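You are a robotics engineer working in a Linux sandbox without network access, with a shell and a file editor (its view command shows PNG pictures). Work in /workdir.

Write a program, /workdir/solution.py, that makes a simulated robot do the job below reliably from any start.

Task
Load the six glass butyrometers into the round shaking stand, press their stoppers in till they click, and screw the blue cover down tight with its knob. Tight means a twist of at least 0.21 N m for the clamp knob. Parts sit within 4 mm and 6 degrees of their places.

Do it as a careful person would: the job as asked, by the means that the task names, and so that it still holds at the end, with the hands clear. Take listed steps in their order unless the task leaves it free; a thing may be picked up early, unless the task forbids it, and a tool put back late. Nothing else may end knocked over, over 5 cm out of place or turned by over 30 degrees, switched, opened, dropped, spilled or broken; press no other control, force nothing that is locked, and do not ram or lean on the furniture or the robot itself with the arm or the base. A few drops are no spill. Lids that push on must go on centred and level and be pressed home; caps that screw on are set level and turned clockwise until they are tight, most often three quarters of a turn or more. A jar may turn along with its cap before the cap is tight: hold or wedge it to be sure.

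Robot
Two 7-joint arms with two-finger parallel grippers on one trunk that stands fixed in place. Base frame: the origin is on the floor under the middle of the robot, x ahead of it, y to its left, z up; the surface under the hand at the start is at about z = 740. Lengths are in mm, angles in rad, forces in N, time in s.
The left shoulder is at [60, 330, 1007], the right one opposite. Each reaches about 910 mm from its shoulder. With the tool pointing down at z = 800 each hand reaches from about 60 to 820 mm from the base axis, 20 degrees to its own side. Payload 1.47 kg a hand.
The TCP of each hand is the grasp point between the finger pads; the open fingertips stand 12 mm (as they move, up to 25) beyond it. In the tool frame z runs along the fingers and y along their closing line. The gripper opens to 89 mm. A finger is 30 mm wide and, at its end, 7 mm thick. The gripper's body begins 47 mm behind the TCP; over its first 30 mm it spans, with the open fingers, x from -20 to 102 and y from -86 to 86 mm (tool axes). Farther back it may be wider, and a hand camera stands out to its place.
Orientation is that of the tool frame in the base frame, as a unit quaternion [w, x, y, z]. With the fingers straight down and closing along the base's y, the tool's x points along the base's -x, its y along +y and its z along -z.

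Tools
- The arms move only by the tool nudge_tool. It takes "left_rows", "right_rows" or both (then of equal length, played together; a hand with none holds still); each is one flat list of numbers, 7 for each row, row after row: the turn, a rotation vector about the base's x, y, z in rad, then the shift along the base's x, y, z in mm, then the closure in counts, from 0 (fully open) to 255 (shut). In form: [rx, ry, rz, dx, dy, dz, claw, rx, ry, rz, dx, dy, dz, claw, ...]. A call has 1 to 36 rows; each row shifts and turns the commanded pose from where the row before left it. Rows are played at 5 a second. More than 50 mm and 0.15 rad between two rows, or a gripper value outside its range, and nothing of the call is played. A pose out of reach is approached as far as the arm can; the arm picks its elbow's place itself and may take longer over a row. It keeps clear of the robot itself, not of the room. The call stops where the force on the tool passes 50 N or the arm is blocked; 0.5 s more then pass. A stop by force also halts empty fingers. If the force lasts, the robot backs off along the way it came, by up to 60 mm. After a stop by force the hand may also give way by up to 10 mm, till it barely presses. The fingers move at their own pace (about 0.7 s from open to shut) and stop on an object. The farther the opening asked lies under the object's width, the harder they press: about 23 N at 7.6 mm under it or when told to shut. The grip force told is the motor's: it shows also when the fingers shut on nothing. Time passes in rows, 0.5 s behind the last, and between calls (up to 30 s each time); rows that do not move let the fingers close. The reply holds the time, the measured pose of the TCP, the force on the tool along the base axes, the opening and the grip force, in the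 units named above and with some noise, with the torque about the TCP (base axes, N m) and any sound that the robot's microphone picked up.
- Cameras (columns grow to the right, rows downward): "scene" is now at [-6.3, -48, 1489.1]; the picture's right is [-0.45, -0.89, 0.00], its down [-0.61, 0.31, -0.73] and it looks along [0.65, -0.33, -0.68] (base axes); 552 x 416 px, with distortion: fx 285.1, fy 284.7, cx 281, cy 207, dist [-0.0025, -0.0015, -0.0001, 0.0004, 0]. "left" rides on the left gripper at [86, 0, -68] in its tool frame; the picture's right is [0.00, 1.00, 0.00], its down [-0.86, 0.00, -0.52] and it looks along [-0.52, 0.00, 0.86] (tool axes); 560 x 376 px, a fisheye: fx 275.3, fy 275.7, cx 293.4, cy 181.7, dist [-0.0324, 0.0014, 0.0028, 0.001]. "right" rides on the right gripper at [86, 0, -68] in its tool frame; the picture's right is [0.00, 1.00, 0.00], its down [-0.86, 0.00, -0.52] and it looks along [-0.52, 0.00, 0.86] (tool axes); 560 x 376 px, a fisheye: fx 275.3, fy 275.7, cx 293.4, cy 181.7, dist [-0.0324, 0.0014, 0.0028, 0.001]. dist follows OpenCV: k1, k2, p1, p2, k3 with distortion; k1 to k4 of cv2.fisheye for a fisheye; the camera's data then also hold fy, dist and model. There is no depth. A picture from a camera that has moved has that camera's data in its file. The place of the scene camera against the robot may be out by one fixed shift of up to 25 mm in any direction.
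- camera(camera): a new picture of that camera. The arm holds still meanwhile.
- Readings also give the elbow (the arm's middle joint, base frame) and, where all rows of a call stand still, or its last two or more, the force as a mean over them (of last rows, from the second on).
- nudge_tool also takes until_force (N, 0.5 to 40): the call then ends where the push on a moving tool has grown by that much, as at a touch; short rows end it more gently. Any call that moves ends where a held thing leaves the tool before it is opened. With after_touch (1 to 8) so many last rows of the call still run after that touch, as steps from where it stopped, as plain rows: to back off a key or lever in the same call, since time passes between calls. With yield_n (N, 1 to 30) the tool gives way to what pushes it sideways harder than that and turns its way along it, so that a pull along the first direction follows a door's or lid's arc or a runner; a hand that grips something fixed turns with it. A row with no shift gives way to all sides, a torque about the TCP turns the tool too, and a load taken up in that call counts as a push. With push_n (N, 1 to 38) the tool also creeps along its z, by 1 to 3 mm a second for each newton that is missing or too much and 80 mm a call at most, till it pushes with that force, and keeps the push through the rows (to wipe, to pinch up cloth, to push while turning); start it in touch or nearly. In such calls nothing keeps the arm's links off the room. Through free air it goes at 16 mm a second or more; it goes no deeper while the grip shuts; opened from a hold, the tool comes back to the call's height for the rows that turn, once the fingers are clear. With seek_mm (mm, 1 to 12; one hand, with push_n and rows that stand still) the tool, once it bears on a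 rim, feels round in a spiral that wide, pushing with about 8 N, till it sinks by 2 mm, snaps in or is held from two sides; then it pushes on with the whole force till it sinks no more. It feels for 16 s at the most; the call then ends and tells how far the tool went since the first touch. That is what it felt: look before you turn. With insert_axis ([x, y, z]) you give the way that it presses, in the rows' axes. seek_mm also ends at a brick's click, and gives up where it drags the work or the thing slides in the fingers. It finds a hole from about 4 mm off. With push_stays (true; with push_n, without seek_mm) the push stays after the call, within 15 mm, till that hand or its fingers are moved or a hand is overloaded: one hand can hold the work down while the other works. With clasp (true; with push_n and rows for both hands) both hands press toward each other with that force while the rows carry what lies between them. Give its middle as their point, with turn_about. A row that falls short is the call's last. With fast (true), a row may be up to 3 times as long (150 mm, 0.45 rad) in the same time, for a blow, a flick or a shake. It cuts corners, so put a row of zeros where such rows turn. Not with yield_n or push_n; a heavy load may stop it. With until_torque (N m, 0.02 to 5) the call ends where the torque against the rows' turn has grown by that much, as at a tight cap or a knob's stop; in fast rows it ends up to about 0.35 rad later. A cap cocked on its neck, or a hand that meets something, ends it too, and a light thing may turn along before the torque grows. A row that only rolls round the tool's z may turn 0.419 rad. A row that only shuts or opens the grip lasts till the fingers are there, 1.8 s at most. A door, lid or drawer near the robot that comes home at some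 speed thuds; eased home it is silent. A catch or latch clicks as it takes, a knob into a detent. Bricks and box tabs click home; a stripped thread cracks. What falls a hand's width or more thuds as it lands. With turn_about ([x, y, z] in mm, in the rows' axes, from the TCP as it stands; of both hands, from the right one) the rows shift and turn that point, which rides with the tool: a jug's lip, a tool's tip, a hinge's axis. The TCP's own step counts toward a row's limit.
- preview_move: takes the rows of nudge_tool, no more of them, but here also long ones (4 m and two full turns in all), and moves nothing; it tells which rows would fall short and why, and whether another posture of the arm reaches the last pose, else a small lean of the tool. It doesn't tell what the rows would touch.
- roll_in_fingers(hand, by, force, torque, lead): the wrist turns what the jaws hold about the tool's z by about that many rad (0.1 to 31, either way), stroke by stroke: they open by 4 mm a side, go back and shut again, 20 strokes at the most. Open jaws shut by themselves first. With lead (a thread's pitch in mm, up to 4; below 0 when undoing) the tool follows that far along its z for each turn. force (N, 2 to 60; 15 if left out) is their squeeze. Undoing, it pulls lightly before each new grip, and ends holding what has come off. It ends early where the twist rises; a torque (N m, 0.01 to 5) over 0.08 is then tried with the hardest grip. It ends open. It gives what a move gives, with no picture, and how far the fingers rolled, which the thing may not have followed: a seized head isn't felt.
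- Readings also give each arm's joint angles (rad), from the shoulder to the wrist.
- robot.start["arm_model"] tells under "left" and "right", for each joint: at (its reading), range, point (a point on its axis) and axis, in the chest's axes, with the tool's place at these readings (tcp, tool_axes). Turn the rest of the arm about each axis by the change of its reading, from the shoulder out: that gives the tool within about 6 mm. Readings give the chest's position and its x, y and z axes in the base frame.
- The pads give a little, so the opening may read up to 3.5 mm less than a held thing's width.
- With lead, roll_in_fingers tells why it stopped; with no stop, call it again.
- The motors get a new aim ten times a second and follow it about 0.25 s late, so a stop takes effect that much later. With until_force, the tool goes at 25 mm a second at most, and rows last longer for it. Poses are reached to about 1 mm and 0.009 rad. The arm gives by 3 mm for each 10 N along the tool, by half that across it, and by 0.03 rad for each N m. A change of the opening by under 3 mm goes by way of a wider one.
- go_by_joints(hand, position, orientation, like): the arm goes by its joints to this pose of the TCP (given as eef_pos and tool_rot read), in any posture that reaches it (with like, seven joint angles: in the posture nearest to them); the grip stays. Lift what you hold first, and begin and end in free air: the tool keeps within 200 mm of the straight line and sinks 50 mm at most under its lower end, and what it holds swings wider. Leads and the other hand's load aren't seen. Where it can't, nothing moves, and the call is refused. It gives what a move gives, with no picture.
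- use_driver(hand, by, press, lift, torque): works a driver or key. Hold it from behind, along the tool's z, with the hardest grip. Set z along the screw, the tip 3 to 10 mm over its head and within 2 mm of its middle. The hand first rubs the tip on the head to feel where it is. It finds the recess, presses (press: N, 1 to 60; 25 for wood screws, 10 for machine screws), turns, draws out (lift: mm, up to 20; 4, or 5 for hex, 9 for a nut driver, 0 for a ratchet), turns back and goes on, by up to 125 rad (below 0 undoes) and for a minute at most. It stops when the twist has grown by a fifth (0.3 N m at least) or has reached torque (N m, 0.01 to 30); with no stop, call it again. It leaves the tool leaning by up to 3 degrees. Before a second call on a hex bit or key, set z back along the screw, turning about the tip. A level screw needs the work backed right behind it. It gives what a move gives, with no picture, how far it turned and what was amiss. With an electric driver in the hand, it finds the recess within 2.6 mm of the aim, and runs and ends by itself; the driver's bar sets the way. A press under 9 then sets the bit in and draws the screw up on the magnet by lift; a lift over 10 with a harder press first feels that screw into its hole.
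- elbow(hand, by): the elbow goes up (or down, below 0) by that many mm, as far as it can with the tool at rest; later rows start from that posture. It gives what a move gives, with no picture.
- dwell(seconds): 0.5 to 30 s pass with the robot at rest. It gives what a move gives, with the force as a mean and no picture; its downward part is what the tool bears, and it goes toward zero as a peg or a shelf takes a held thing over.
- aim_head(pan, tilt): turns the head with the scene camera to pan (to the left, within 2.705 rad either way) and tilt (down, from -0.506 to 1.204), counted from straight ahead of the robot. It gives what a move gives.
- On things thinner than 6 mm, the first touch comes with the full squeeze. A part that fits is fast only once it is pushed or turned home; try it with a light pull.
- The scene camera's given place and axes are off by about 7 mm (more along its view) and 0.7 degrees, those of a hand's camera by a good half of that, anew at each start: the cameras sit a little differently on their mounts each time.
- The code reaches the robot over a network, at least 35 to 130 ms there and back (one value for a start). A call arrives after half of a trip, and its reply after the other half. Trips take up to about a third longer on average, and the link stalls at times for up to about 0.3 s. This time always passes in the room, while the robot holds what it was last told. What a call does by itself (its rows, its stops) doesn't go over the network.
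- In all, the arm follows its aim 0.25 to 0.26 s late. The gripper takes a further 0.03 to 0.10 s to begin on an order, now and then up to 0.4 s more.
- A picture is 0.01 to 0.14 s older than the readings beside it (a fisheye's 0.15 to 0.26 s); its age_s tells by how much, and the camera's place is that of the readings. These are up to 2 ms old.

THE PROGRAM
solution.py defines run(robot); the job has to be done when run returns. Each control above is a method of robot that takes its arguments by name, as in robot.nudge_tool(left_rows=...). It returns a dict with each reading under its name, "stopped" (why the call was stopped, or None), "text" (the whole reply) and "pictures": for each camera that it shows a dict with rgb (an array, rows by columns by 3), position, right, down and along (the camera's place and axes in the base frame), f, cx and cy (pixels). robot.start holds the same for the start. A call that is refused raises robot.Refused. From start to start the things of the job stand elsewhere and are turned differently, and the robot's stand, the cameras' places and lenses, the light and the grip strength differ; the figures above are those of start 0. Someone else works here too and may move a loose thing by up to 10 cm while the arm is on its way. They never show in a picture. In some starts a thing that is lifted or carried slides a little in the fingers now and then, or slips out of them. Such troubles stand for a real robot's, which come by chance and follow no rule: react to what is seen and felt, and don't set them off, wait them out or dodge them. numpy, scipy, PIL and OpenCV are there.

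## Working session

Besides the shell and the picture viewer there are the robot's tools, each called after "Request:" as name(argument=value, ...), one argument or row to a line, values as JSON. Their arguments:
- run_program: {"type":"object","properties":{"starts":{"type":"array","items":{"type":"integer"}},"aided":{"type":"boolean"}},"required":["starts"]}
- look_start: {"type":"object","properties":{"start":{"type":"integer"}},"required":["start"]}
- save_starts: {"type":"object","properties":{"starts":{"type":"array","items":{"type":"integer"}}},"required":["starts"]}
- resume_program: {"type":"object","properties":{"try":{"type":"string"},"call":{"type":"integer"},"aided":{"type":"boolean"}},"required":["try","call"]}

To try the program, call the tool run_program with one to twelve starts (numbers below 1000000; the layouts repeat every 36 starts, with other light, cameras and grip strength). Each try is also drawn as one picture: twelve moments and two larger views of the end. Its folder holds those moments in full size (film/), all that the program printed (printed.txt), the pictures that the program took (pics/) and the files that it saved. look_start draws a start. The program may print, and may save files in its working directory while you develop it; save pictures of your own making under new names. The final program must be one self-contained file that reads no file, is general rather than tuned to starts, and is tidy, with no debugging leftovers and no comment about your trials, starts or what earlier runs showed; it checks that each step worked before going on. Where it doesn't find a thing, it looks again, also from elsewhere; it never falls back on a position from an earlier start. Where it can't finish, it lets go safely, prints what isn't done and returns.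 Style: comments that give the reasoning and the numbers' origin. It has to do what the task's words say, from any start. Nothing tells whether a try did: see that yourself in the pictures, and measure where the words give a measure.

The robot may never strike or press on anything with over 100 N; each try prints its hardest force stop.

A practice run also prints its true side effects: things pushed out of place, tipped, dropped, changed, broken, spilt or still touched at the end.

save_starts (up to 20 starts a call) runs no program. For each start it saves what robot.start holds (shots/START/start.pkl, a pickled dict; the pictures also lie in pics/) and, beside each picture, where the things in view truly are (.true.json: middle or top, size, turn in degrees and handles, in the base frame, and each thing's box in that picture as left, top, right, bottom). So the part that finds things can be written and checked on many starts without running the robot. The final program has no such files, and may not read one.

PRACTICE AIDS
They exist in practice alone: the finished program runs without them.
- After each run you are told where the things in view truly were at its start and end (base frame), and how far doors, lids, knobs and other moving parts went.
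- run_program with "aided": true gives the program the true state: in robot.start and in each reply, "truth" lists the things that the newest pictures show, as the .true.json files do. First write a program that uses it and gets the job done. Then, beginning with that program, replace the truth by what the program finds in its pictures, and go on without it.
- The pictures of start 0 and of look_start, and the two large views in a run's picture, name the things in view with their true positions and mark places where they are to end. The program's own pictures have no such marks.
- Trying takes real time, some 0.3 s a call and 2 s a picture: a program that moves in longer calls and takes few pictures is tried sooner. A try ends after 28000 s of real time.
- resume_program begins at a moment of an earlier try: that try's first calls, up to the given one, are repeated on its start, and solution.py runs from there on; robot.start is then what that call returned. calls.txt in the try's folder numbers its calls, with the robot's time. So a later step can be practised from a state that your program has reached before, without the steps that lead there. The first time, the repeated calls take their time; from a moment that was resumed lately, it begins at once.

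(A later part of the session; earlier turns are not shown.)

```bash
cd /workdir && sed -n 752,1260p dev/main.py
```

```text
class Hand:
    """One arm and its gripper, with its latest readings."""

    def __init__(self, robot, side):
        self.robot, self.side = robot, side
        self.model = robot.start["arm_model"][side]
        self.camera = Camera()
        self.claw = 0.0
        self.clicked = False      # whether a click was heard since this was last cleared
        self.read(robot.start)

    def read(self, reply):
        w, x, y, z = reply[self.side + "_tool_rot"]
        self.p = np.array(reply[self.side + "_eef_pos"], float)
        self.R = Rotation.from_quat([x, y, z, w]).as_matrix()
        self.opening = reply[self.side + "_grip_width"]
        self.force = np.linalg.norm(reply[self.side + "_force"])
        self.joints = reply[self.side + "_joint angles"]
        self.elbow_room = ELBOW_LIMIT - (reply[self.side + "_elbow"] - SHOULDER) @ TO_WALL
        self.clicked |= "snap" in reply["text"] or "click" in reply["text"]
        return reply

    def rows(self, shift, turn=(0, 0, 0), step=45):
        """Equal rows, within the limits of 50 mm and 0.15 rad each."""
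        count = max(1, int(np.ceil(max(np.linalg.norm(shift) / step, np.linalg.norm(turn) / 0.14))))
        return [[*np.divide(turn, count), *np.divide(shift, count), self.claw]] * count

    def play(self, rows, **options):
        """Play rows; returns why they were stopped, or None."""
        for first in range(0, len(rows), 36):
            flat = [float(value) for row in rows[first:first + 36] for value in row]
            stopped = self.read(self.robot.nudge_tool(**{self.side + "_rows": flat}, **options))["stopped"]
            if stopped:
                return stopped
        return None

    def move(self, rows, **options):
        stopped = self.play(rows, **options)
        if stopped:
            raise Trouble(stopped)

    def sweep(self, rows):
        """A long move.  The robot places the elbow without regard to the room, so the hand
        goes only as far at a time as is safe, and an elbow that swings out is raised."""
        while rows:
            if self.elbow_room < ELBOW_STEP:
                self.read(self.robot.elbow(hand=self.side, by=100))
            room = self.elbow_room
            count = max(1, int(room // ELBOW_STEP))
            self.move(rows[:count])
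            rows = rows[count:]
            if self.elbow_room < min(room, 0):
                raise Trouble("the elbow comes too near the wall")

    def follow(self, points, **options):
        self.move([row for a, b in zip([self.p, *points], points) for row in self.rows(b - a)], **options)

    def go(self, p, R, step=45):
        """Straight to a pose.  Rows that fall short don't stop a call, so the readings must tell."""
        for attempt in range(4):
            shift, turn = p - self.p, Rotation.from_matrix(R @ self.R.T).as_rotvec()
            far, askew = np.linalg.norm(shift), np.linalg.norm(turn)
            if attempt and far < 4 and askew < (0.009 if attempt < 3 else 0.02):
                return
            if attempt == 3 or (attempt and (far > 25 or askew > 0.05 or self.force > BUMP)):
                break
            self.sweep(self.rows(shift, turn * (askew > 0.008), step))   # the wrist ignores smaller turns
        raise Trouble("the %s hand doesn't get to its place" % self.side)

    def travel(self, p, R, height=CRUISE):
        """Up to height, across and down."""
        self.follow(way_up(self.p, self.R, height))
        down = way_up(p, R, height)[::-1] + [p]
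        # Near half a turn, the short way round may be the one that the last joint can't take.
        if Rotation.from_matrix(R @ self.R.T).magnitude() > 2.5:
            self.go(within_reach((self.p + down[0]) / 2, lean(-30, 10), 20), lean(-30, 10))
        self.go(down[0], R)
        if len(down) > 1:
            self.follow(down[1:], until_force=BUMP)     # things may have been moved since the last look
            self.go(p, R)

    def joint_effects(self):
        """The shift of the TCP and the turn of the tool for a radian of each joint, as the arm stands."""
        axes, points = np.array(self.model["axis"], float), np.array([*self.model["point"], self.model["tcp"]], float)
        for i, angle in enumerate(np.subtract(self.joints, self.model["at"])):
            turn = Rotation.from_rotvec(angle * axes[i])
            axes[i:], points[i:] = turn.apply(axes[i:]), points[i] + turn.apply(points[i:] - points[i])
        return np.cross(axes, points[-1] - points[:-1]).T, axes.T

    def climb(self, height):
        """Up to about this height, even with a joint at its end: that one is then eased back
        by 0.2 rad while the others lift the tool, which turns as it must."""
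        self.follow(way_up(self.p, self.R, height))
        low, high = np.transpose(self.model["range"])
        for _ in range(12):
            if self.p[2] > height - 30:
                return
            shifts, turns = self.joint_effects()
            change = np.clip(self.joints, low + 0.2, high - 0.2) - self.joints
            free = change == 0
            change[free] = np.linalg.lstsq(shifts[:, free], 30 * UP - shifts @ change, rcond=None)[0]
            self.move(self.rows(30 * UP, turns @ change), until_force=BUMP)
        raise Trouble("the %s hand doesn't get up" % self.side)

    def wound_up(self):
        """With its fifth joint past a quarter turn, the wrist is about to flip over and run into its stops."""
        return abs(self.joints[4]) > np.pi / 2

    def unwind(self):
        """Bend the wrist the usual way, then turn its fifth joint back against the last one.
        The tool meanwhile swings up and round the line of the forearm."""
        for _ in range(20):
            if abs(self.joints[4]) < 0.8:
                return
            wrist = [0, 0.15, 0] if self.joints[5] < 0.3 else 0.3 * np.sign(self.joints[4]) * np.array([-1, 0, 1])
            shifts, turns = self.joint_effects()
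            self.move(self.rows(shifts[:, 4:] @ wrist, turns[:, 4:] @ wrist), until_force=BUMP)

    def change_posture(self, p, R, like):
        """Take the empty hand to a pose high in the air by the joints, which ends any awkward posture."""
        self.climb(p[2])      # on that way the tool may sink by 50 mm
        x, y, z, w = map(float, Rotation.from_matrix(R).as_quat())
        try:
            self.read(self.robot.go_by_joints(hand=self.side, position=p.tolist(), orientation=[w, x, y, z], like=like))
        except self.robot.Refused:
            self.unwind()
        self.travel(p, R)

    def settle(self, target, offset=(0, 0, 0), tolerance=0.6):
        """Bring the point at offset in the tool frame onto target, closer than one move does."""
        for _ in range(6):
            error = target - (self.p + self.R @ offset)
            if np.hypot(*error[:2]) < tolerance and abs(error[2]) < 1.2:
                return
            self.move(self.rows(error))

    def wind_to(self, angle):
        """Roll the tool until the last joint reads this angle; the arms count it in opposite senses."""
        sense = np.dot(self.model["axis"][6], self.model["tool_axes"][2])
        self.move(self.rows([0, 0, 0], self.R[:, 2] * sense * (angle - self.joints[6])))

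    def rise(self, by, step=25):
        self.move(self.rows([0, 0, by], step=step))

    def sink(self, by, step, force):
        """Go down until the push has grown by force; returns whether it did."""
        return self.play(self.rows([0, 0, -by], step=step), until_force=force) is not None

    def seek(self, width, force):
        """Feel round for a hole under the load and press it in."""
        self.play(self.rows([0, 0, 0]) * 2, push_n=force, seek_mm=width, insert_axis=[0, 0, -1])

    def aim_opening(self, opening):
        self.claw = 255 * (1 - min(opening / FULL_OPENING, 1))

    def set_opening(self, opening):
        self.aim_opening(opening)
        self.move(self.rows([0, 0, 0]) * 2)

    def look(self):
        # A picture is up to 0.26 s older than the pose that comes with it, so rest first.
        self.read(self.robot.dwell(seconds=0.5))
        picture = self.robot.camera(camera=self.side)["pictures"][self.side]
        return View(picture, self.camera, self.p, self.R, self.opening)

    def look_at(self, target, azimuth, tilt, distance):
        """Look with target 10 degrees above the picture's middle, where the fingers don't hide it."""
        R = lean(azimuth, tilt)
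        sight = np.radians(31.2 - 10)     # the camera's axis is 31.2 degrees off the tool's
        p = target - R @ (distance * np.array([-np.sin(sight), 0, np.cos(sight)]) + Camera.PLACE)
        p[2] = max(p[2], CRUISE + 5)
        self.travel(within_reach(p, R), R)
        return self.look()


# ---------------------------------------------------------------- the job

# Rounds of poses (TCP, azimuth) that look straight down on the work area from well
# above the stand.  A later round is only taken if something is still missing.
SURVEYS = [[((470, -470, 1130), -30), ((560, -350, 1130), -30), ((640, -230, 1120), -30)],
           [((640, -110, 1090), 10), ((720, -330, 1090), -20), ((600, -560, 1090), -60)],
           [((450, -610, 1090), -80), ((490, -340, 1090), -90), ((520, -200, 1090), -70)]]
SURVEY_TILT = 31
POST = np.array([400.0, -430, 1120]), lean(-90, 0)      # where the right hand begins them
# Looks at the stand (azimuth, tilt, distance), varied enough to fix all six errors of the mount.
CALIBRATION = [(-10, 30, 260), (45, 15, 270), (20, 50, 300), (-55, 45, 300), (-100, 15, 270), (-50, 5, 330)]
# Where the cover's hub is shown to the left camera: in free air between the arms.
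SHOW_PLACE = np.array([540.0, -70.0, 1190.0])
# The left hand looks up at it from one side, and otherwise waits out of the right arm's way.
HELPER_LOOKS, HELPER_WAITS, HELPER_AIM = SHOW_PLACE + [0, 140, -120], SHOW_PLACE + [0, 340, -120], lean(90, -120)
TUBE_CARRY = PLATE + TUBE_LENGTH + 16     # a tube's top, with its tip clear of rack and plate
PATIENCE = 5                              # failures in a row before giving up

# What the fingers hold: its kind, its width between them, the middle of its top in the
# tool frame, and where that top goes and how the tool is turned when it is set down.
Load = namedtuple("Load", "kind width offset place orientation")


class Job:
    def __init__(self, robot):
        self.robot = robot
        self.hand, self.helper = Hand(robot, "right"), Hand(robot, "left")
        self.calibrated = False
        self.posture = None                     # the right arm's joints at its POST
        self.grip_middle = np.zeros(3)          # where the fingers meet, in the tool frame
        self.homes = {TUBE: [], STOPPER: []}    # kind: the holes of its racks or trays
        self.fixtures = np.zeros((0, 4))        # racks and trays as balls
        self.bare = None                        # places with bare table around them
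        self.stand = None                       # x, y, turn
        self.loose = {}                         # kind: places of the parts that still wait
        self.strays = {}                        # kind: places where a missing part may be
        self.searched = []                      # those of them that have had a close look
        self.doubted = []                       # places where a waiting part wasn't found as expected
        self.load = None
        self.holes = [EMPTY] * 6
        self.unclicked = set()                  # holes whose stopper sits in the neck but hasn't clicked
        self.covered = self.knob_on = self.tight = False

    def run(self):
        failures, surveyed = 0, False
        while not self.tight and failures < PATIENCE:
            try:
                if not surveyed:
                    self.survey()
                    surveyed = True
                to_do = sum(self.wanted().values())
                self.take_step()
                if sum(self.wanted().values()) < to_do:
                    failures = 0
            except (Trouble, self.robot.Refused) as trouble:
                print("Trouble:", trouble)
                failures, surveyed = failures + 1, False
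                self.free_hand()
        self.withdraw()
        self.report()

    def take_step(self):
        """The next step in the task's order, but first the search for a part of that kind that is astray."""
        if self.hand.wound_up():
            self.hand.change_posture(*POST, self.posture)
        kind = next((kind for kind, count in self.wanted().items() if count), None)
        if self.unclicked:
            self.press_stopper()
        elif self.strays.get(kind) and len(self.loose[kind]) < self.wanted()[kind]:
            self.right_tube() if kind is TUBE else self.stand_up(kind)
        else:
            {TUBE: self.load_tube, STOPPER: self.fit_stopper, COVER: self.fit_cover,
             KNOB: self.set_knob, None: self.tighten_knob}[kind]()

    def wanted(self):
        """How many parts of each kind are still to be put in."""
        return {TUBE: self.holes.count(EMPTY), STOPPER: 6 - self.holes.count(STOPPERED),
                COVER: int(not self.covered), KNOB: int(not self.knob_on)}

    def report(self):
        if self.tight:
            print("Done: six butyrometers loaded and stoppered, the cover on and its knob tight.")
            return
        left = ["%d %s(s) to put in" % (count, kind.name) for kind, count in self.wanted().items() if count]
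        left += ["%d stopper(s) to press home" % len(self.unclicked)] * bool(self.unclicked)
        print("Not done:", ", ".join(left + ["the knob to tighten"]) + ".")

    # ------------------------------------------------------------ finding things

    def survey(self):
        """Find the stand and the parts that still wait, looking from more places while any is missing."""
        hand = self.hand
        if self.posture is None:
            self.take_posts()
        else:
            hand.change_posture(*POST, self.posture)
        hand.aim_opening(FULL_OPENING)
        if not self.calibrated:
            hand.camera.mount = np.zeros(6)
        views, stand = [], None
        for poses in SURVEYS:
            for p, azimuth in poses:
                hand.travel(np.array(p, float), lean(azimuth, SURVEY_TILT))
                views.append(hand.look())
            hand.camera.cast = colour_cast(views)
            stand = self.find_stand(views)
            if stand is None:
                continue
            self.stand = stand
            if not self.calibrated:
                views = self.calibrate(views)
            self.loose = self.find_parts(views)
            if all(len(self.loose[kind]) == count for kind, count in self.wanted().items()):
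                break
        if stand is None:
            raise Trouble("the stand is not to be seen")
        self.map_table(views)
        self.strays = {kind: self.find_strays(views, kind) for kind in CYLINDERS}
        self.doubted = []

    def take_posts(self):
        """Turn the right camera away from the robot, and point the left one up at SHOW_PLACE.

        The left wrist first unwinds to where the swing needs it; the way points keep
        both hands high and apart.
        """
        helper = self.helper
        helper.wind_to(-1)
        helper.go(np.array([520.0, 260, 1100]), lean(60, 0))
        helper.go(HELPER_WAITS, HELPER_AIM)
        self.hand.travel(*POST)
        self.posture = self.hand.joints

    def stand_model(self, stand):
        return stand_outline(stand, self.holes)

    def find_stand(self, views):
        turn = 0.0 if self.stand is None else self.stand[2]
        if self.covered:    # the cover hides the stand, but is centred on it
            fits = [fit_part(views, COVER, xy, COVER_HOME)
                    for xy in search_cover(views, WORK_MIDDLE, WORK_HALF, COVER_HOME)[:3]]
            fits = [found._replace(values=np.append(found.values, turn)) for found in fits]
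        elif self.calibrated:
            fits = [fit(views, self.stand_model, guess)
                    for guess in search_stand(views, WORK_MIDDLE, WORK_HALF, self.holes, turn)[:5]]
        else:               # the views still disagree, so each must confirm it by itself
            fits = []
            for guess in search_stand(views, WORK_MIDDLE, WORK_HALF, self.holes, turn)[:2]:
                single = [self.stand_in(view, guess) for view in views]
                fits.append(sorted(single, key=lambda found: found.support)[-2])
        best = best_of(fits)
        return best.values if best.support > STILL_THERE else None

    def stand_in(self, view, near):
        """The stand's pose as one view has it."""
        guesses = search_stand([view], near, 110, self.holes, near[2])
        return fit([view], self.stand_model, guesses[0] if guesses else near)

    def calibrate(self, views):
        """Fit the camera's mount, which is off by several mm, so that all views agree."""
        hand, camera = self.hand, self.hand.camera
        views = views + [hand.look_at(np.array([*self.stand[:2], PLATE]), *look) for look in CALIBRATION]

        def holes_in(view, stand):
            return view.project(np.c_[hole_places(stand), np.full(6, PLATE)])

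        singles = [(view, self.stand_in(view, self.stand)) for view in views]
        sightings = [(view, holes_in(view, found.values)) for view, found in singles if found.support > STILL_THERE]

        def misses(values):
            camera.mount = values[3:].copy()
            usual = camera.mount / [4, 4, 4, 0.007, 0.007, 0.007]     # the stated size of its errors
            return np.concatenate([(holes_in(view, values) - seen).ravel() for view, seen in sightings] + [usual])

        rough = least_squares(misses, [*self.stand, *camera.mount], loss="cauchy", f_scale=2, x_scale="jac").x
        misses(rough)
        self.stand = fit(views, self.stand_model, rough, (3, 2, 1.5), camera).values[:3]

        # The other parts lie at other distances and angles, which tells a shift from a turn.
        parts = [(kind, xy) for kind, places in self.find_parts(views).items() for xy in places]

        def scene(values):
            places = values[3:-6].reshape(-1, 2)
            return np.vstack([self.stand_model(values)] + [k.outline(*xy, k.top) for (k, _), xy in zip(parts, places)])

        guess = np.concatenate([self.stand, *[xy for _, xy in parts], camera.mount])
        self.stand = fit(views, scene, guess, (2, 1.5), camera).values[:3]
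        checks = [fit([view], self.stand_model, self.stand, (1.5,)) for view in views]
        if sum(c.support > SURE and np.linalg.norm((c.values - self.stand)[:2]) < 1.5 for c in checks) < len(views) - 2:
            raise Trouble("the views of the stand don't agree")
        for view in views:
            view.mask_hand()
        self.grip_middle[1] = finger_middle(views)
        self.calibrated = True
        return views

    def find_parts(self, views):
        """The parts that wait upright, ready to be picked up."""
        loose = {}
        for kind, count in self.wanted().items():
            homes = self.homes.get(kind, [])
            guesses = homes + kind.search(views, WORK_MIDDLE, WORK_HALF) if count else []
            guesses = [xy for xy in guesses if not among(xy, [self.stand[:2]], 75) and not among(xy, self.doubted, 8)]
            loose[kind] = places = []
            for found in sorted((fit_part(views, kind, xy) for xy in guesses[:count + 14]), key=lambda f: -f.support):
                xy = found.values
                # A tube or stopper that is off its hole's axis leans or lies.
                seated = len(homes) < 6 or among(xy, homes, 2.5)
                upright = seated and not (kind is KNOB and knob_is_overturned(views, xy))
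                if found.support > SURE and upright and not among(xy, places, 15) and len(places) < count:
                    places.append(xy)
        return loose

    def find_strays(self, views, kind):
        """Where to look more closely for the parts that are missing, the likeliest place first."""
        if len(self.loose[kind]) == self.wanted()[kind]:
            return []
        if kind is TUBE:
            empty = [xy for xy, held in zip(hole_places(self.stand), self.holes) if held == EMPTY]
            return [hole for hole in self.free_homes(TUBE) + empty if fit_leaning_tube(views, hole)]
        guesses = [xy for xy in (search_knob if kind is KNOB else search_fallen_stoppers)(views, WORK_MIDDLE, WORK_HALF)
                   if among(xy, [SHOULDER[:2]], TABLE_REACH) and not among(xy, [self.stand[:2]], 75)
                   and not among(xy, self.loose[kind], 12)]
        return sorted(guesses[:3], key=lambda xy: among(xy, self.searched, 15))

    def free_homes(self, kind):
        return [xy for xy in self.homes.get(kind, []) if not among(xy, self.loose[kind], 12)]

    def map_table(self, views):
        """Note where the table is bare, and where racks and trays are: under the parts as they are first seen."""
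        points = grid(WORK_MIDDLE, WORK_HALF, 4, TABLE)
        clearance = 4 * distance_transform_edt(top_view(views, green, points) > 0.75)
        self.bare = points[::4, ::4, :2][clearance[::4, ::4] > 35]    # the knob's radius and as much again
        new = [(kind, xy) for kind, homes in self.homes.items() for xy in self.loose[kind] if not among(xy, homes, 12)]
        for kind, xy in new:
            self.homes[kind].append(xy)
        # A tray is what hides the mat round the stoppers, out to half its diagonal between two.
        points = grid(WORK_MIDDLE, WORK_HALF, 6, TRAY)
        trays = [[x, y, TRAY - 4, 4] for x, y, _ in points[top_view(views, green, points) < 0.1]
                 if among([x, y], [xy for kind, xy in new if kind is STOPPER], 32)]
        racks = [rod(xy, 26, TABLE, RACK + 10) for kind, xy in new if kind is TUBE]
        self.fixtures = np.vstack([self.fixtures, np.reshape(trays, (-1, 4)), *racks])

    def close_views(self, xy, top):
        """Look at a place from three sides, each time from as low as the hand has room."""
        hand, balls, views = self.hand, self.spot(xy, top, 0).balls, []
        hand.aim_opening(FULL_OPENING)
        for azimuth in (-100, -20, 60):
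            R = lean(azimuth, 0)
            p = within_reach([*xy, top + 65], R, 30)
            while p[2] < CRUISE and (hand_gap(p, R, FULL_OPENING, balls) < 15 or arm_gap(p, R, balls) < 30):
                p = within_reach(p + 20 * UP, R, 30)
            hand.travel(p, R)
            views.append(hand.look())
        return views

    def follow_stand(self, view):
        """Update the stand's pose from a close view."""
        if self.covered:
            found = fit_part([view], COVER, self.stand[:2], COVER_HOME)
        else:
            found = fit([view], self.stand_model, self.stand)
        if found.support < STILL_THERE or np.linalg.norm(found.values[:2] - self.stand[:2]) > 5:
            raise Trouble("the stand is not where it was")
        self.stand[:len(found.values)] = found.values

    def check_stand(self, view):
        """Notice from a passing view, if it shows enough of it, that the stand was moved."""
        found = fit([view], self.stand_model, self.stand)
        if found.seen > 100 and (found.support < 0.3 or np.linalg.norm(found.values[:2] - self.stand[:2]) > 6):
            raise Trouble("the stand is not where it was")

    def nearest_loose(self, kind):
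        if not self.loose[kind]:
            raise Trouble("no %s is to be seen" % kind.name)
        return min(self.loose[kind], key=lambda xy: np.linalg.norm(xy - self.stand[:2]))

    def bare_places(self, near):
        """Places on the bare table that the hand reaches upright, the nearest first."""
        places = [xy for xy in self.bare if spare_reach(np.array([*xy, TABLE + 80]), lean(0, 0)) > 25]
        return sorted(places, key=lambda xy: np.linalg.norm(xy - near))

    def spot(self, xy, tip, rise):
        """A Spot with the known obstacles that reach above the fingertips, except those on its own axis."""
        balls = [self.fixtures, rod(self.stand, 8, PLATE, POST_TOP), rod(self.stand, 4, POST_TOP, STUD_TOP),
                 drum(self.stand, 74, COVER_HOME - 17 if self.covered else PLATE)]
        balls += [rod(place, 11, PLATE, STOPPER_HOME if held == STOPPERED else TUBE_TOP)
                  for place, held in zip(hole_places(self.stand), self.holes) if held != EMPTY]
        balls += [rod(place, 11, PLATE, TUBE_TOP) for place in self.loose[TUBE]]
        balls += [rod(place, 12, TRAY, STOPPER.top) for place in self.loose[STOPPER]]
        balls += [rod(place, 16, TABLE + 8, TABLE + COVER_HEIGHT) for place in self.loose[COVER] + self.loose[KNOB]]
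        balls += [drum(place, COVER_RADIUS, COVER_FACE) for place in self.loose[COVER]]
        balls = np.vstack(balls)
        matter = (np.linalg.norm(balls[:, :2] - xy, axis=1) > 10) & (balls[:, 2] + balls[:, 3] > tip)
        return Spot(xy, tip, rise, balls[matter])

    # ------------------------------------------------------------ handling

    def pick(self, kind, xy, R):
        """Look at a waiting part from just above, grip it and lift it a little."""
        hand = self.hand

        def grasp():
            return grasp_point(xy, kind.top - kind.depth, R) - R @ self.grip_middle

        hand.aim_opening(kind.width + 16)
        hand.travel(grasp() + 45 * UP, R)
        view = hand.look()
        guesses = [guess for guess in kind.search([view], xy, 100) if np.linalg.norm(guess - xy) < 10]
        fits = [fit_part([view], kind, guess) for guess in [xy, *guesses[:2]]]
        best = best_of(found for found in fits if np.linalg.norm(found.values - xy) < 10)
        if best.support < STILL_THERE:
            self.doubted.append(xy)
            raise Trouble("the %s is not where it was" % kind.name)
        self.loose[kind] = [place for place in self.loose[kind] if np.linalg.norm(place - xy) > 10]
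        xy = best.values
        self.grip(kind, kind.width, np.array([*xy, kind.top]), grasp(), R)
        hand.rise(25, step=10)
        self.check_grip()

    def grip(self, kind, width, top, p, R):
        """Come down to p, with the fingers astride the part that has its top there, and close them."""
        hand = self.hand
        hand.settle(p + 22 * UP, tolerance=1.0)    # the fingertips are still above it
        if hand.sink(22, 5, 6):
            raise Trouble("the fingers met something beside the %s" % kind.name)
        hand.settle(p, tolerance=0.8)
        hand.set_opening(0)
        offset = hand.R.T @ (top - hand.p)
        offset[1] = self.grip_middle[1]            # the fingers have centred it
        self.load = Load(kind, width, offset, top, R)
        self.check_grip()
```

```bash
cd /workdir && sed -n 1260,1770p dev/main.py
```

```text
        self.check_grip()

    def holding(self):
        return self.load is not None and abs(self.hand.opening - self.load.width) < 5

    def check_grip(self):
        if not self.holding():
            raise Trouble("the %s is not in the fingers" % self.load.kind.name)

    def load_top(self):
        return self.hand.p + self.hand.R @ self.load.offset

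    def carry(self, xy, top, R, height=CRUISE):
        self.hand.travel(np.array([*xy[:2], top]) - R @ self.load.offset, R, height)
        self.check_grip()

    def carry_tube(self, xy, R):
        """A tube hangs lower than the tops of the others and the post, so it must go round them."""
        hand, offset = self.hand, self.load.offset
        start = self.load_top()[:2]
        standing = self.loose[TUBE] + [p for p, held in zip(hole_places(self.stand), self.holes) if held != EMPTY]
        posts = np.array([[*self.stand[:2], 8]] + [[*place, 12] for place in standing])
        halfway = Rotation.from_matrix([hand.R, R]).mean().as_matrix()

        def tcp(place, orientation):
            return np.array([*place, TUBE_CARRY]) - orientation @ offset

        via = detour(start, xy, posts, lambda place: spare_reach(tcp(place, halfway), halfway) > 8)
        hand.go(tcp(via, halfway), halfway, step=25)
        hand.go(tcp(xy, R), R, step=25)
        self.check_grip()

    def measure_load(self, view):
        """Follow a slide in the fingers.  The cover's wide rim tells its whole place; of the
        small parts too little shows for more than the height, the way they slide."""
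        outline, top = self.load.kind.outline, self.load_top()
        fixed = 0 if self.load.kind is COVER else 2
        # A wide search finds a long slide, but may be drawn to an edge in the background.
        found = best_of(fit([view], lambda free: outline(*top[:fixed], *free), top[fixed:], spans)
                        for spans in ((12, 6, 3, 1.5), (3, 1.5)))
        if found.support > STILL_THERE:
            top[fixed:] = found.values
            self.load = self.load._replace(offset=self.hand.R.T @ (top - self.hand.p))
        return found.support > STILL_THERE

    def align(self, xy, top):
        self.hand.settle(np.array([*xy[:2], top]), self.load.offset)

    def lower(self, top, step, force):
        """Lower the load until its top is at this height or it bears; returns whether it bears."""
        touched = self.hand.sink(max(self.load_top()[2] - top, step), step, force)
        self.check_grip()
        return touched

    def lower_tube(self, xy):
        """Into a hole, stopping to centre it anew before its wide body and its tip arrive."""
        self.align(xy, TUBE_CARRY)
        if not self.lower(TUBE_TOP + 38, 5, 5):
            self.align(xy, TUBE_TOP + 38)
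            if not self.lower(TUBE_TOP + 8, 3, 5):
                self.lower(TUBE_TOP - 6, 1, 4)
        return self.load_top()[2] - TUBE_TOP

    def release(self, clear_by=40):
        self.hand.set_opening(self.load.width + 14)
        self.load = None
        self.hand.rise(clear_by)

    def set_down(self, place, R):
        """Put the load on the table, or in its tray or rack, with its top at place; let go once it bears."""
        hand, kind = self.hand, self.load.kind
        if kind is TUBE:
            if np.linalg.norm(self.load_top()[:2] - place[:2]) > 8:
                hand.rise(TUBE_CARRY - self.load_top()[2])
                self.carry_tube(place[:2], R)
            if self.lower_tube(place[:2]) > 60:      # not yet deep enough for the hole to hold it
                raise Trouble("the butyrometer doesn't go back into its hole")
        else:
            hand.rise(20)                            # straight off the stud, if it is on it
            self.carry(place, place[2] + 20, R, CRUISE + 20 * (kind is COVER))
            self.align(place, place[2] + 16)
            if not self.lower(place[2] - 10, 1.5, 3):
                raise Trouble("nothing bears the %s where it was to go" % kind.name)
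            if kind is STOPPER and self.load_top()[2] > STOPPER.top + 8:    # its plug is beside the hole
                hand.seek(3, 6)
        self.release()

    def free_hand(self):
        """After trouble: put back what the hand holds, and get clear."""
        hand = self.hand
        for again in (False, True):
            try:
                # An open tube must not be swung about; the other parts may.
                if self.holding() and self.load.kind is not TUBE and (again or hand.wound_up()):
                    hand.climb(CRUISE + 100)
                    hand.unwind()
                if self.holding():
                    self.set_down(self.load.place, self.load.orientation)
            except (Trouble, self.robot.Refused) as trouble:
                print("Trouble while putting back:", trouble)
        if self.holding():                    # the last resort: let go on whatever lies below
            hand.sink(self.load_top()[2] - TABLE, 5, 3)
        self.load = None
        hand.aim_opening(hand.opening + 14 if hand.claw == 255 else hand.opening)
        hand.play(hand.rows([0, 0, 0]) * 2 + hand.rows([0, 0, np.clip(CRUISE - hand.p[2], 0, 30)], step=15))

    def withdraw(self):
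        """Up and back towards the shoulder, clear of everything."""
        hand = self.hand
        try:
            hand.travel(within_reach([*(0.7 * hand.p + 0.3 * SHOULDER)[:2], CRUISE + 60], hand.R), hand.R)
        except (Trouble, self.robot.Refused) as trouble:
            print("Trouble while withdrawing:", trouble)

    # ------------------------------------------------------------ parts that slipped out

    def right_tube(self):
        """A tube that fell back may have missed its seat, and lean in the upper plate's hole."""
        hand, hole = self.hand, self.strays[TUBE].pop(0)
        found = fit_leaning_tube(self.close_views(hole, TUBE_TOP), hole)
        if found is None:
            return
        top, axis = found
        if axis[2] > 0.995 and among(hole, self.homes[TUBE], 1):      # within 6 degrees it is in its seat
            self.loose[TUBE].append(hole)
            return
        middle = top - 9 * axis
        options = holds(self.spot(middle[:2], middle[2] - 11, 60), TUBE.width + 16, axis)
        angle = max(options.keys() & {10, 20, 30}, key=lambda a: options[a].ease, default=None)
        if angle is None:
            raise Trouble("the hand has no room at the leaning butyrometer")
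        R = options[angle].R
        upright = lean(np.degrees(np.arctan2(R[1, 0], R[0, 0])), angle)
        p = middle - R @ (pad_points([(upright, 11)])[0] + self.grip_middle)
        hand.aim_opening(TUBE.width + 16)
        hand.travel(p + 45 * UP, R)
        self.grip(TUBE, TUBE.width, top, p, R)
        place = np.array([*hole, TUBE_TOP])
        self.load = self.load._replace(place=place, orientation=upright)
        # Drawn out by 60 mm it has only its thin stem in the hole, and can swing upright there.
        hand.move(hand.rows(60 * axis, step=15))
        hand.go(place + 60 * UP - upright @ self.load.offset, upright, step=15)
        self.set_down(place, upright)
        in_stand = np.flatnonzero(np.linalg.norm(hole_places(self.stand) - hole, axis=1) < 10)
        if len(in_stand):
            self.holes[in_stand[0]] = LOADED
        else:
            self.loose[TUBE].append(hole)

    def stand_up(self, kind):
        """Bring a fallen stopper or knob upright again, looking at it anew after each move."""
        hand, xy, expected = self.hand, self.strays[kind].pop(0), UP
        self.searched.append(xy)
        for _ in range(6):
            views = self.close_views(xy, TRAY + 22)
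            found = fit_fallen(views, kind, xy)
            if found is None:
                return
            top, axis = found
            if kind is KNOB:    # its outline is the same both ways; its bore or the last move must tell
                if abs(axis[2]) > 0.7:
                    expected = -UP if knob_is_overturned(views, top[:2]) else UP
                if axis @ expected < 0:
                    top, axis = top - KNOB_HEIGHT * axis, -axis
            if axis[2] > 0.99 and abs(top[2] - kind.top) < 3:
                if not among(top[:2], self.loose[kind], 12):
                    self.loose[kind].append(top[:2])
                return
            width, p, take, put = self.plan_turn(kind, top, axis)
            hand.aim_opening(width + 12)
            hand.travel(p + 45 * UP, take.R)
            self.grip(kind, width, top, p, take.R)
            # Its top comes to about the usual height if upright, a radius up if lying, or onto the table.
            height = {1: kind.top, 0: TABLE + kind.width / 2, -1: TABLE}[round(put.axis[2])]
            self.set_down(np.array([*put.xy, height]), put.R)
            xy, expected = put.xy - 8 * put.axis[:2], put.axis
        raise Trouble("the %s doesn't stay upright" % kind.name)

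    def plan_turn(self, kind, top, axis):
        """The first of up to four moves that stand a part up: width, TCP and the two holds.

        The hand can swing it by a quarter turn at most, and not at every place and
        heading, so it may have to rest on the bare table on its way.
        """
        def goal(xy, attitude, tip):
            options = holds(self.spot(xy, tip, 45), kind.width + 16, attitude)
            return {angle: hold for angle, hold in options.items() if hold.ease > 0.5}

        rests = self.bare_places(top[:2])[:60:6]
        lying, on_end = ([goal(xy, attitude, TABLE + 1.5) for xy in rests for attitude in attitudes(*tilts)]
                         for tilts in ([90], [0, 180]))
        homes = self.free_homes(kind) if kind is STOPPER else rests
        stages = [[goal(xy, UP, kind.top - kind.depth) for xy in homes]]
        for _ in range(3):
            stages.append([options for options in lying + on_end if easiest_move(options, stages[-1])])
        # It is taken by its body or by a plug that sticks up, with the fingers down to the table
        # or above the trays, and a little over the middle of a cylinder that stands.
        body, plug = CYLINDERS[kind][0], CYLINDERS[kind][-1]
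        grips = [(2 * radius, top - (np.mean(depths) - 3 * axis[2]) * axis, axis, floor, stages)
                 for (radius, *depths), floor in ((body, TABLE), (body, TRAY), (plug, TRAY))]
        if axis[2] == 0:    # lying along a tray, it leaves room only at its ends, and must first be fetched away
            grips.append((plug[2], top - plug[2] / 2 * axis, np.cross(UP, axis), TABLE, [lying]))
        for width, middle, between_pads, floor, choices in grips:
            room = min(11, middle[2] - floor - 1.5)
            spot = self.spot(middle[:2], middle[2] - room, 45)
            here = holds(spot, width + 12, between_pads)
            if room < 6:        # too little for a tilted tool, which has only a corner of its pads so low
                here = {angle: hold for angle, hold in here.items() if hold.tilt < 22 and pad_points([(hold.R, room)])}
            for take, put in filter(None, (easiest_move(here, goals) for goals in choices)):
                # The fingers may bear first when it is put down; it then drops by 6 mm at most.
                for pad in pad_points([(take.R, room), (put.R, 16)]):
                    if hand_gap(middle - take.R @ pad, take.R, width + 12, spot.balls) > 1:
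                        return width, middle - take.R @ (pad + self.grip_middle), take, put
        raise Trouble("the hand has no room at the fallen %s" % kind.name)

    # ------------------------------------------------------------ the steps

    def load_tube(self):
        """Nearest tube into the farthest hole, so that neither is in the way of those that follow."""
        hand, tube = self.hand, self.nearest_loose(TUBE)
        places, racks = hole_places(self.stand), np.mean(self.loose[TUBE], 0)
        hole = max((i for i in range(6) if self.holes[i] == EMPTY), key=lambda i: np.linalg.norm(places[i] - racks))
        spots = [self.spot(xy, TUBE_TOP - TUBE.depth, TUBE_CARRY - TUBE_TOP) for xy in (tube, places[hole])]
        at_rack, at_stand = choose_leans(spots, TUBE.width + 14, TUBE.tilts)
        self.pick(TUBE, tube, at_rack)
        hand.rise(TUBE_CARRY - self.load_top()[2])
        self.check_stand(hand.look())
        self.check_grip()
        self.carry_tube(places[hole], at_stand)
        self.follow_stand(hand.look())
        # It must come to bear at its proper depth, give or take a slide in the fingers.
        if not -4 < self.lower_tube(hole_places(self.stand)[hole]) < 8:
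            raise Trouble("the butyrometer doesn't go down into the stand")
        self.holes[hole] = LOADED
        self.release()

    def fit_stopper(self):
        """The farthest tube first, so that the hand needn't reach over the stoppers that are in."""
        hand, stopper = self.hand, self.nearest_loose(STOPPER)
        places, open_tubes = hole_places(self.stand), [i for i in range(6) if self.holes[i] == LOADED]
        hole = max(open_tubes, key=lambda i: np.linalg.norm(places[i] - SHOULDER[:2]))
        spots = [self.spot(stopper, STOPPER.top - STOPPER.depth, 45),
                 self.spot(places[hole], STOPPER_HOME - STOPPER.depth, 75)]
        at_tray, at_stand = choose_leans(spots, STOPPER.width + 14, STOPPER.tilts)
        self.pick(STOPPER, stopper, at_tray)
        self.carry(places[hole], STUD_TOP + STOPPER_LENGTH + 9, at_stand)
        view = hand.look()
        self.follow_stand(view)
        self.measure_load(view)
        neck = hole_places(self.stand)[hole]
        hand.clicked = False
        for gap in (8, 2.5):      # between its plug and the neck
            self.align(neck, TUBE_TOP + STOPPER_LENGTH + gap)
        self.lower(STOPPER_HOME - 10, 2, 8)       # the click takes less than 8 N
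        if not hand.clicked:
            hand.seek(4, 12)
        if not hand.clicked and self.load_top()[2] > STOPPER_HOME + 8:
            raise Trouble("the stopper doesn't find the neck")
        # Once it is in the neck it stays there: pulling at it would lift the tube.
        self.holes[hole] = STOPPERED
        if not hand.clicked:
            self.unclicked.add(hole)
        self.release()

    def press_stopper(self):
        """Press a stopper that hasn't clicked with the tip of the shut fingers."""
        hand, hole = self.hand, min(self.unclicked)
        xy = hole_places(self.stand)[hole]
        R, = choose_leans([self.spot(xy, STOPPER_HOME, 45)], 0, STOPPER.tilts)
        tip = self.grip_middle + [-0.7 * FINGER_HALF_WIDTH, 0, FINGERTIP]     # near their lowest edge
        hand.aim_opening(0)
        hand.travel(np.array([*xy, STOPPER_HOME + 25]) - R @ tip, R)
        hand.clicked = False
        hand.sink(35, 2, 22)
        hand.rise(35)
        # Without a click even under 22 N, it must have been home already; its height tells.
        if not hand.clicked and self.stopper_heights()[hole] > STOPPER_HOME + 1.5:
            raise Trouble("a stopper doesn't click in")
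        self.unclicked.discard(hole)

    def stopper_heights(self):
        """Look at the stand from two sides, update its pose and measure the top of each stopper."""
        self.hand.aim_opening(FULL_OPENING)
        views = [self.hand.look_at(np.array([*self.stand[:2], STOPPER_HOME]), *look)
                 for look in ((20, 45, 220), (-50, 10, 220))]
        found = fit(views, self.stand_model, self.stand)
        if found.support < STILL_THERE:
            raise Trouble("the stand is not where it was")
        self.stand = found.values
        fits = [fit(views, lambda point: stopper_outline(*point), [*xy, STOPPER_HOME], (8, 4, 2, 1.5))
                for xy in hole_places(self.stand)]
        return np.array([f.values[2] if f.support > STILL_THERE else np.inf for f in fits])

    def cover_spots(self, xy):
        return [self.spot(xy, COVER.top - COVER.depth, 250), self.spot(self.stand[:2], COVER_HOME, 60)]

    def fetch_cover(self):
        """The cover's place.  If that is far off or behind the stand, it is drawn over the table first."""
        for pulls_left in (3, 2, 1, 0):
            cover = self.nearest_loose(COVER)
            self.loose[COVER] = []      # it is no obstacle to itself
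            pull = self.plan_pull(cover) if pulls_left else None
            if pull is None:
                return cover
            self.pull_cover(*pull)
            self.survey()

    def plan_pull(self, cover):
        """The Spots and leans of the pull that eases the hold on the hub most; None if none is worth it.

        The fingertips bear 50 mm out from the hub, on the side to which they go, so that the
        cover trails behind them.  That also takes so much less reach than the hub does.
        """
        def hold(xy):
            return best_leans(self.cover_spots(xy), COVER.width + 14, COVER.tilts)[1]

        def gap(xy):
            return (np.linalg.norm(balls[:, :2] - xy, axis=1) - balls[:, 3]).min() - COVER_RADIUS

        balls, present = self.spot(cover, TABLE, 0).balls, hold(cover)
        if present > 0.8:       # about half of the margins that count as easy
            return None
        best, best_merit = None, present + 0.1
        for way in (self.level(angle)[:2] for angle in np.radians(np.arange(0, 360, 15))):
            for length in (15, 30, 45, 60):
                goal = cover + length * way
                if gap(goal) < min(gap(cover), 10):
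                    break
                spots = [self.spot(xy + 50 * way, COVER_FACE, 45) for xy in (cover, goal)]
                leans, pulling = best_leans(spots, 0, range(20, 56, 5))
                if pulling <= 0:
                    break
                merit = min(hold(goal), pulling + 0.3) - 0.002 * length
                if merit > best_merit:
                    best, best_merit = (spots, leans), merit
        return best

    def pull_cover(self, spots, leans):
        """The pads grip better than the mat does, so the cover follows the shut fingers that bear on it."""
        hand = self.hand
        start, end = (grasp_point(spot.xy, spot.tip, R) for spot, R in zip(spots, leans))
        hand.aim_opening(0)
        hand.travel(start + 30 * UP, leans[0])
        if not hand.sink(34, 1.5, 3) or abs(hand.p[2] - start[2]) > 4:
            raise Trouble("the cover is not where it was")
        pressed = (hand.p[2] - start[2] - 3) * UP     # the arm and the pads give by 3 mm at about 5 N
        hand.move(hand.rows(-3 * UP, step=1))
        hand.move(hand.rows(end + pressed - hand.p, Rotation.from_matrix(leans[1] @ hand.R.T).as_rotvec(), step=3))
        hand.rise(30)

    def fit_cover(self):
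        """The pockets under the cover must meet the stoppers, so its turn is read from below."""
        hand = self.hand
        proud = np.flatnonzero(self.stopper_heights() > STOPPER_HOME + 2.5)
        if len(proud):
            self.unclicked.update(proud)
            raise Trouble("not all stoppers are home")
        cover = self.fetch_cover()
        R, _ = choose_leans(self.cover_spots(cover), COVER.width + 14, COVER.tilts)
        self.pick(COVER, cover, R)
        facing = Rotation.from_rotvec([0, 0, -np.arctan2(R[1, 0], R[0, 0])]).as_matrix() @ R     # azimuth 0
        self.carry(SHOW_PLACE, SHOW_PLACE[2], facing, CRUISE + 20)
        view = hand.look()
        self.measure_load(view)
        self.helper.go(HELPER_LOOKS, HELPER_AIM)
        from_below = self.helper.look()
        self.helper.go(HELPER_WAITS, HELPER_AIM)
        pockets = hand.R.T @ self.level(pocket_turn(from_below, self.load_top() - COVER_HEIGHT * UP))
        self.check_stand(view)

        def matched(extra=0.0):
            """The tool's orientation that has a pocket over each stopper, at an azimuth of -45 to 15 degrees."""
            x, y, _ = facing @ pockets
            turn = (self.stand[2] - np.arctan2(y, x) + np.pi / 4) % (np.pi / 3) - np.pi / 4
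            return Rotation.from_rotvec([0, 0, turn + extra]).as_matrix() @ facing

        self.carry(self.stand, STUD_TOP + COVER_HEIGHT + 20, matched())
        if not self.measure_load(hand.look()):
            raise Trouble("the cover can't be made out in the fingers")
        self.thread_on(STUD_TOP + COVER_HEIGHT, COVER_HOME + 8, COVER_HOME - 7)
        # The pockets have 1 mm of play, or about 1 degree; try to either side if it rests on the stoppers.
        for extra in np.radians([1.5, -1.5, 3, -3, 4.5, -4.5, np.nan]):
            self.measure_load(hand.look())
            if self.load_top()[2] < COVER_HOME + 2.5:
                break
            if np.isnan(extra):
                raise Trouble("the cover doesn't settle on the stoppers")
            hand.go(np.array([*self.stand[:2], COVER_HOME + 10]) - matched(extra) @ self.load.offset, matched(extra))
            self.lower(COVER_HOME - 7, 1, 8)
        self.covered = True
        self.release()
        if abs(self.height_of(COVER, COVER_HOME) - COVER_HOME) > 3:
            raise Trouble("the cover doesn't lie as it should")

    @staticmethod
    def level(angle):
        return np.array([np.cos(angle), np.sin(angle), 0])

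    def thread_on(self, meets, enough, aim):
        """Lower the load over the stud, which it meets at one height of its top, until that is under enough."""
        self.align(self.stand, meets + 3)
        for attempt in range(4):
            # 7 N passes the chamfers; the stand isn't fixed, so it takes no more at a time.
            self.lower(aim, 1.5, 7)
            if self.load_top()[2] < enough:
                return
            if self.load_top()[2] > meets - 6 and attempt < 2:
                self.hand.seek(3, 9)
        raise Trouble("the %s doesn't go over the stud" % self.load.kind.name)

    def height_of(self, kind, top):
        """The height of a part's top on the stand's axis, from where the hand is."""
        view = self.hand.look()
        # Narrow searches at several heights, since a wide one may be drawn to an edge on the table.
        found = best_of(fit([view], lambda point: kind.outline(*point), [*self.stand[:2], top + above], (3, 1.5))
                        for above in range(-6, 9, 2))
        if found.support < STILL_THERE or np.linalg.norm(found.values[:2] - self.stand[:2]) > 5:
            raise Trouble("the %s is not to be seen on the stand" % kind.name)
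        return found.values[2]

    def knob_lean(self):
        """Upright where the hand reaches the stud so; else tilted enough to swing 45 degrees each way round it."""
        x, y = self.stand[:2] - SHOULDER[:2]
        outward = np.degrees(np.arctan2(y, x))
        for tilt in (0, *range(20, 61, 5)):
            ends = [lean(outward + swing, tilt) for swing in (-45, 45)]
            if min(spare_reach(grasp_point(self.stand, STUD_TOP + 15, R), R) for R in ends) > (15 if tilt else 0):
                return outward, tilt
        raise Trouble("the stand is out of reach")

    def set_knob(self):
        """The knob is taken at the tilt that the turning needs; if that is out of reach, it is fetched nearer first."""
        hand, knob = self.hand, self.nearest_loose(KNOB)
        tip, opening = KNOB.top - KNOB.depth, KNOB.width + 16
        outward, tilt = self.knob_lean()

        def ease_at(xy):
            spot = self.spot(xy, tip, 50)
            return max(ease(spot, opening, lean(azimuth, tilt)) for azimuth in (-60, -20, 20))

        if ease_at(knob) < 0.5:
            place = next((xy for xy in self.bare_places(knob) if ease_at(xy) > 1), None)
            if place is None:
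                raise Trouble("there is no free place to change the grip on the knob")
            fetch, put = choose_leans([self.spot(xy, tip, 50) for xy in (knob, place)], opening, KNOB.tilts)
            self.pick(KNOB, knob, fetch)
            self.set_down(np.array([*place, KNOB.top]), put)
            knob = place
        R, = choose_leans([self.spot(knob, tip, 50)], opening, [tilt])
        self.pick(KNOB, knob, R)
        self.carry(self.stand, STUD_TOP + KNOB_HEIGHT + 8, lean(outward + 45, tilt) if tilt else R, CRUISE - 5)
        view = hand.look()
        self.follow_stand(view)
        self.measure_load(view)
        self.thread_on(STUD_TOP + KNOB_HEIGHT, KNOB_SET + 2.5, KNOB_SET - 6)
        # The first strokes follow at once, in the grip that holds it level.
        self.knob_on, self.load = True, None
        self.screw_down(tilt)

    def tighten_knob(self):
        """Take up the turning again after an interruption."""
        hand, (outward, tilt) = self.hand, self.knob_lean()
        R = lean(outward + 45 * bool(tilt), tilt)
        hand.aim_opening(KNOB.width + 16)
        hand.travel(grasp_point(self.stand, KNOB_SET + 6, R), R, CRUISE - 5)
        top = self.height_of(KNOB, (KNOB_SET + KNOB_HOME) / 2)
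        hand.settle(grasp_point(self.stand, top - KNOB.depth, R) - R @ self.grip_middle)
        self.screw_down(tilt)

    def screw_down(self, tilt):
        """Turn clockwise until the twist is reached, and see that the knob is down on the hub by then."""
        hand = self.hand
        wound = hand.joints[6]
        twisted = self.crank_knob() if tilt else self.roll_knob()
        hand.set_opening(KNOB.width + 16)
        hand.rise(25, step=15)
        if not tilt:
            hand.wind_to(wound)
        if self.height_of(KNOB, KNOB_HOME) > KNOB_HOME + 2.5 or not twisted:
            raise Trouble("the knob is not yet tight")
        self.tight = True

    def roll_knob(self):
        """With the tool on the knob's axis, the wrist turns it.  Returns whether the twist was reached."""
        for _ in range(5):      # six turns take it home, and a call makes two to three
            reply = self.hand.read(self.robot.roll_in_fingers(hand="right", by=25, lead=THREAD_PITCH, torque=TWIST))
            if reply["stopped"]:
                return "torque asked for" in reply["text"]
        return False

    def crank_knob(self):
        """The tilted hand swings round the knob, a quarter turn at a time.  Returns whether the twist was reached."""
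        hand = self.hand
        p, R = hand.p, hand.R
        for stroke in range(32):
            hand.set_opening(0)
            axis = [*map(float, self.stand[:2] - hand.p[:2]), 0.0]
            stopped = hand.play(hand.rows(-THREAD_PITCH / 4 * UP, -np.pi / 2 * UP), turn_about=axis, until_torque=TWIST)
            if stopped:
                return "torque" in stopped
            hand.set_opening(KNOB.width + 12)
            axis = [*map(float, self.stand[:2] - hand.p[:2]), 0.0]
            hand.play(hand.rows([0, 0, 0], Rotation.from_matrix(R @ hand.R.T).as_rotvec()), turn_about=axis)
            hand.settle(p - min(THREAD_PITCH * (stroke + 1) / 4, KNOB_SET - KNOB_HOME) * UP)
        return False


def run(robot):
    Job(robot).run()
```

```bash
cd /workdir && cat dev/g10.py; cat dev/ed.py; cat dev/q1.py
```

```text
from rp import *
import main,re,os
from main import *
rows=[]
num=lambda t:np.array(t.replace(',',' ').split(),float)
for d in sorted(glob.glob('/workdir/runs/0*_start*'))[::-1]:
    run=os.path.basename(d)
    if not os.path.exists(d+'/log.pkl') or not os.path.exists(d+'/out.txt') or int(run[:3])<28: continue
    T=open(d+'/out.txt').read().split('\n')
    if not any('= calibrate' in l for l in T) or not any('measure_load' in l and 'TRUE' in l for l in T): continue
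    try: S={s['i']:s for s in calibrated(run)}
    except Exception as e: continue
    top=None
    for l in T:
        m=re.search(r'= carry None top \[([^\]]+)\] w ([\d.]+)',l)
        if m: top=num(m[1]); w=float(m[2])
        m=re.search(r'^\[(\d+) .*= measure_load (\w+) top \[([^\]]+)\] w [\d.]+ TRUE \[([^\]]+)\] \[([^\]]+)\] tilt (\d+)',l)
        if m and top is not None and int(m[1]) in S:
            c=num(m[4]); ft=num(m[5]); h=ft[1]-ft[0]; kind=STOPPER if w<24 else KNOB if h<27 else None
            if kind:
                s=S[int(m[1])]; v=mk(s); true=np.array([*c[:2],ft[1]]); R=s['R']; H=unit(R[:,0]*[1,1,0]); res=[]
                for ways in (UP,unit(np.cross(R[:,1],top-v.eye)*[1,1,9])):
                    f=best_of(fit([v],lambda x:kind.outline(*(top+x[0]*ways)),[0.],sp) for sp in ((12,6,3,1.5),(3,1.5)))
                    new=top+f.values[0]*ways*(f.support>STILL_THERE); res+=[(new-true)@H,(new-true)[2],f.support]
                rows.append((run,kind.name,round(np.degrees(np.arccos(-R[2,2]))/5)*5,(top-true)@H,(top-true)[2],*res))
            top=None
pickle.dump(rows,open('/tmp/g10.pkl','wb'))
for k in ('stopper','knob'):
  for t in sorted({r[2] for r in rows if r[1]==k}):
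    A=np.array([r[3:] for r in rows if r[1]==k and r[2]==t]); f=lambda a:'%5.1f±%.1f max%4.1f'%(a.mean(),a.std(),np.abs(a).max())
    print(k,t,len(A),'| prior h',f(A[:,0]),'z',f(A[:,1]),'| old z',f(A[:,3]),'s%.2f'%A[:,4].mean(),'| new h',f(A[:,5]),'z',f(A[:,6]),'s%.2f'%A[:,7].mean())
for r in rows:
    if max(abs(r[4]),abs(r[6]),abs(r[9]))>2.5: print(r[:3],np.round(r[3:],1))
s=open('/workdir/dev/main.py').read()
def rep(a,b,n=1):
    global s
    assert s.count(a)==n,(s.count(a),a)
    s=s.replace(a,b)
def between(a,b,new):
    global s
    i=s.index(a); j=s.index(b,i); s=s[:i]+new+s[j:]
def save(): open('/workdir/dev/main.py','w').write(s)
import pickle,glob,sys,numpy as np
np.set_printoptions(suppress=True,precision=2,linewidth=200)
RG=np.array([[-3.05433, 3.05433], [-2.02458, 2.05949], [-3.05433, 3.05433], [-0.05236, 3.15905], [-3.05433, 3.05433], [-1.65806, 3.10669], [-3.05433, 3.05433]])
for pre in sys.argv[1:]:
  for f in sorted(glob.glob(f'/workdir/runs/{pre}_*/log.pkl')):
    L=pickle.load(open(f,'rb'))
    E=[(i,r['right_joint angles'],tag,r['text']) for i,(n,kw,r,tag) in enumerate(L) if 'right_joint angles' in r]
    Q=np.array([e[1] for e in E]); k=[j for j,e in enumerate(E) if 'take_posts' in e[2]][-1]; Q=Q[k:]; E=E[k:]
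    m=np.minimum(Q-RG[:,0],RG[:,1]-Q)
    j=Q[:,5].argmin()
    print(f.split('/')[-2],'post',Q[0],'margins',m.min(0).round(1),'q6min %.2f'%Q[j,5],E[j][2].split('/')[1],'short',sum('at its end' in e[3] for e in E))
```

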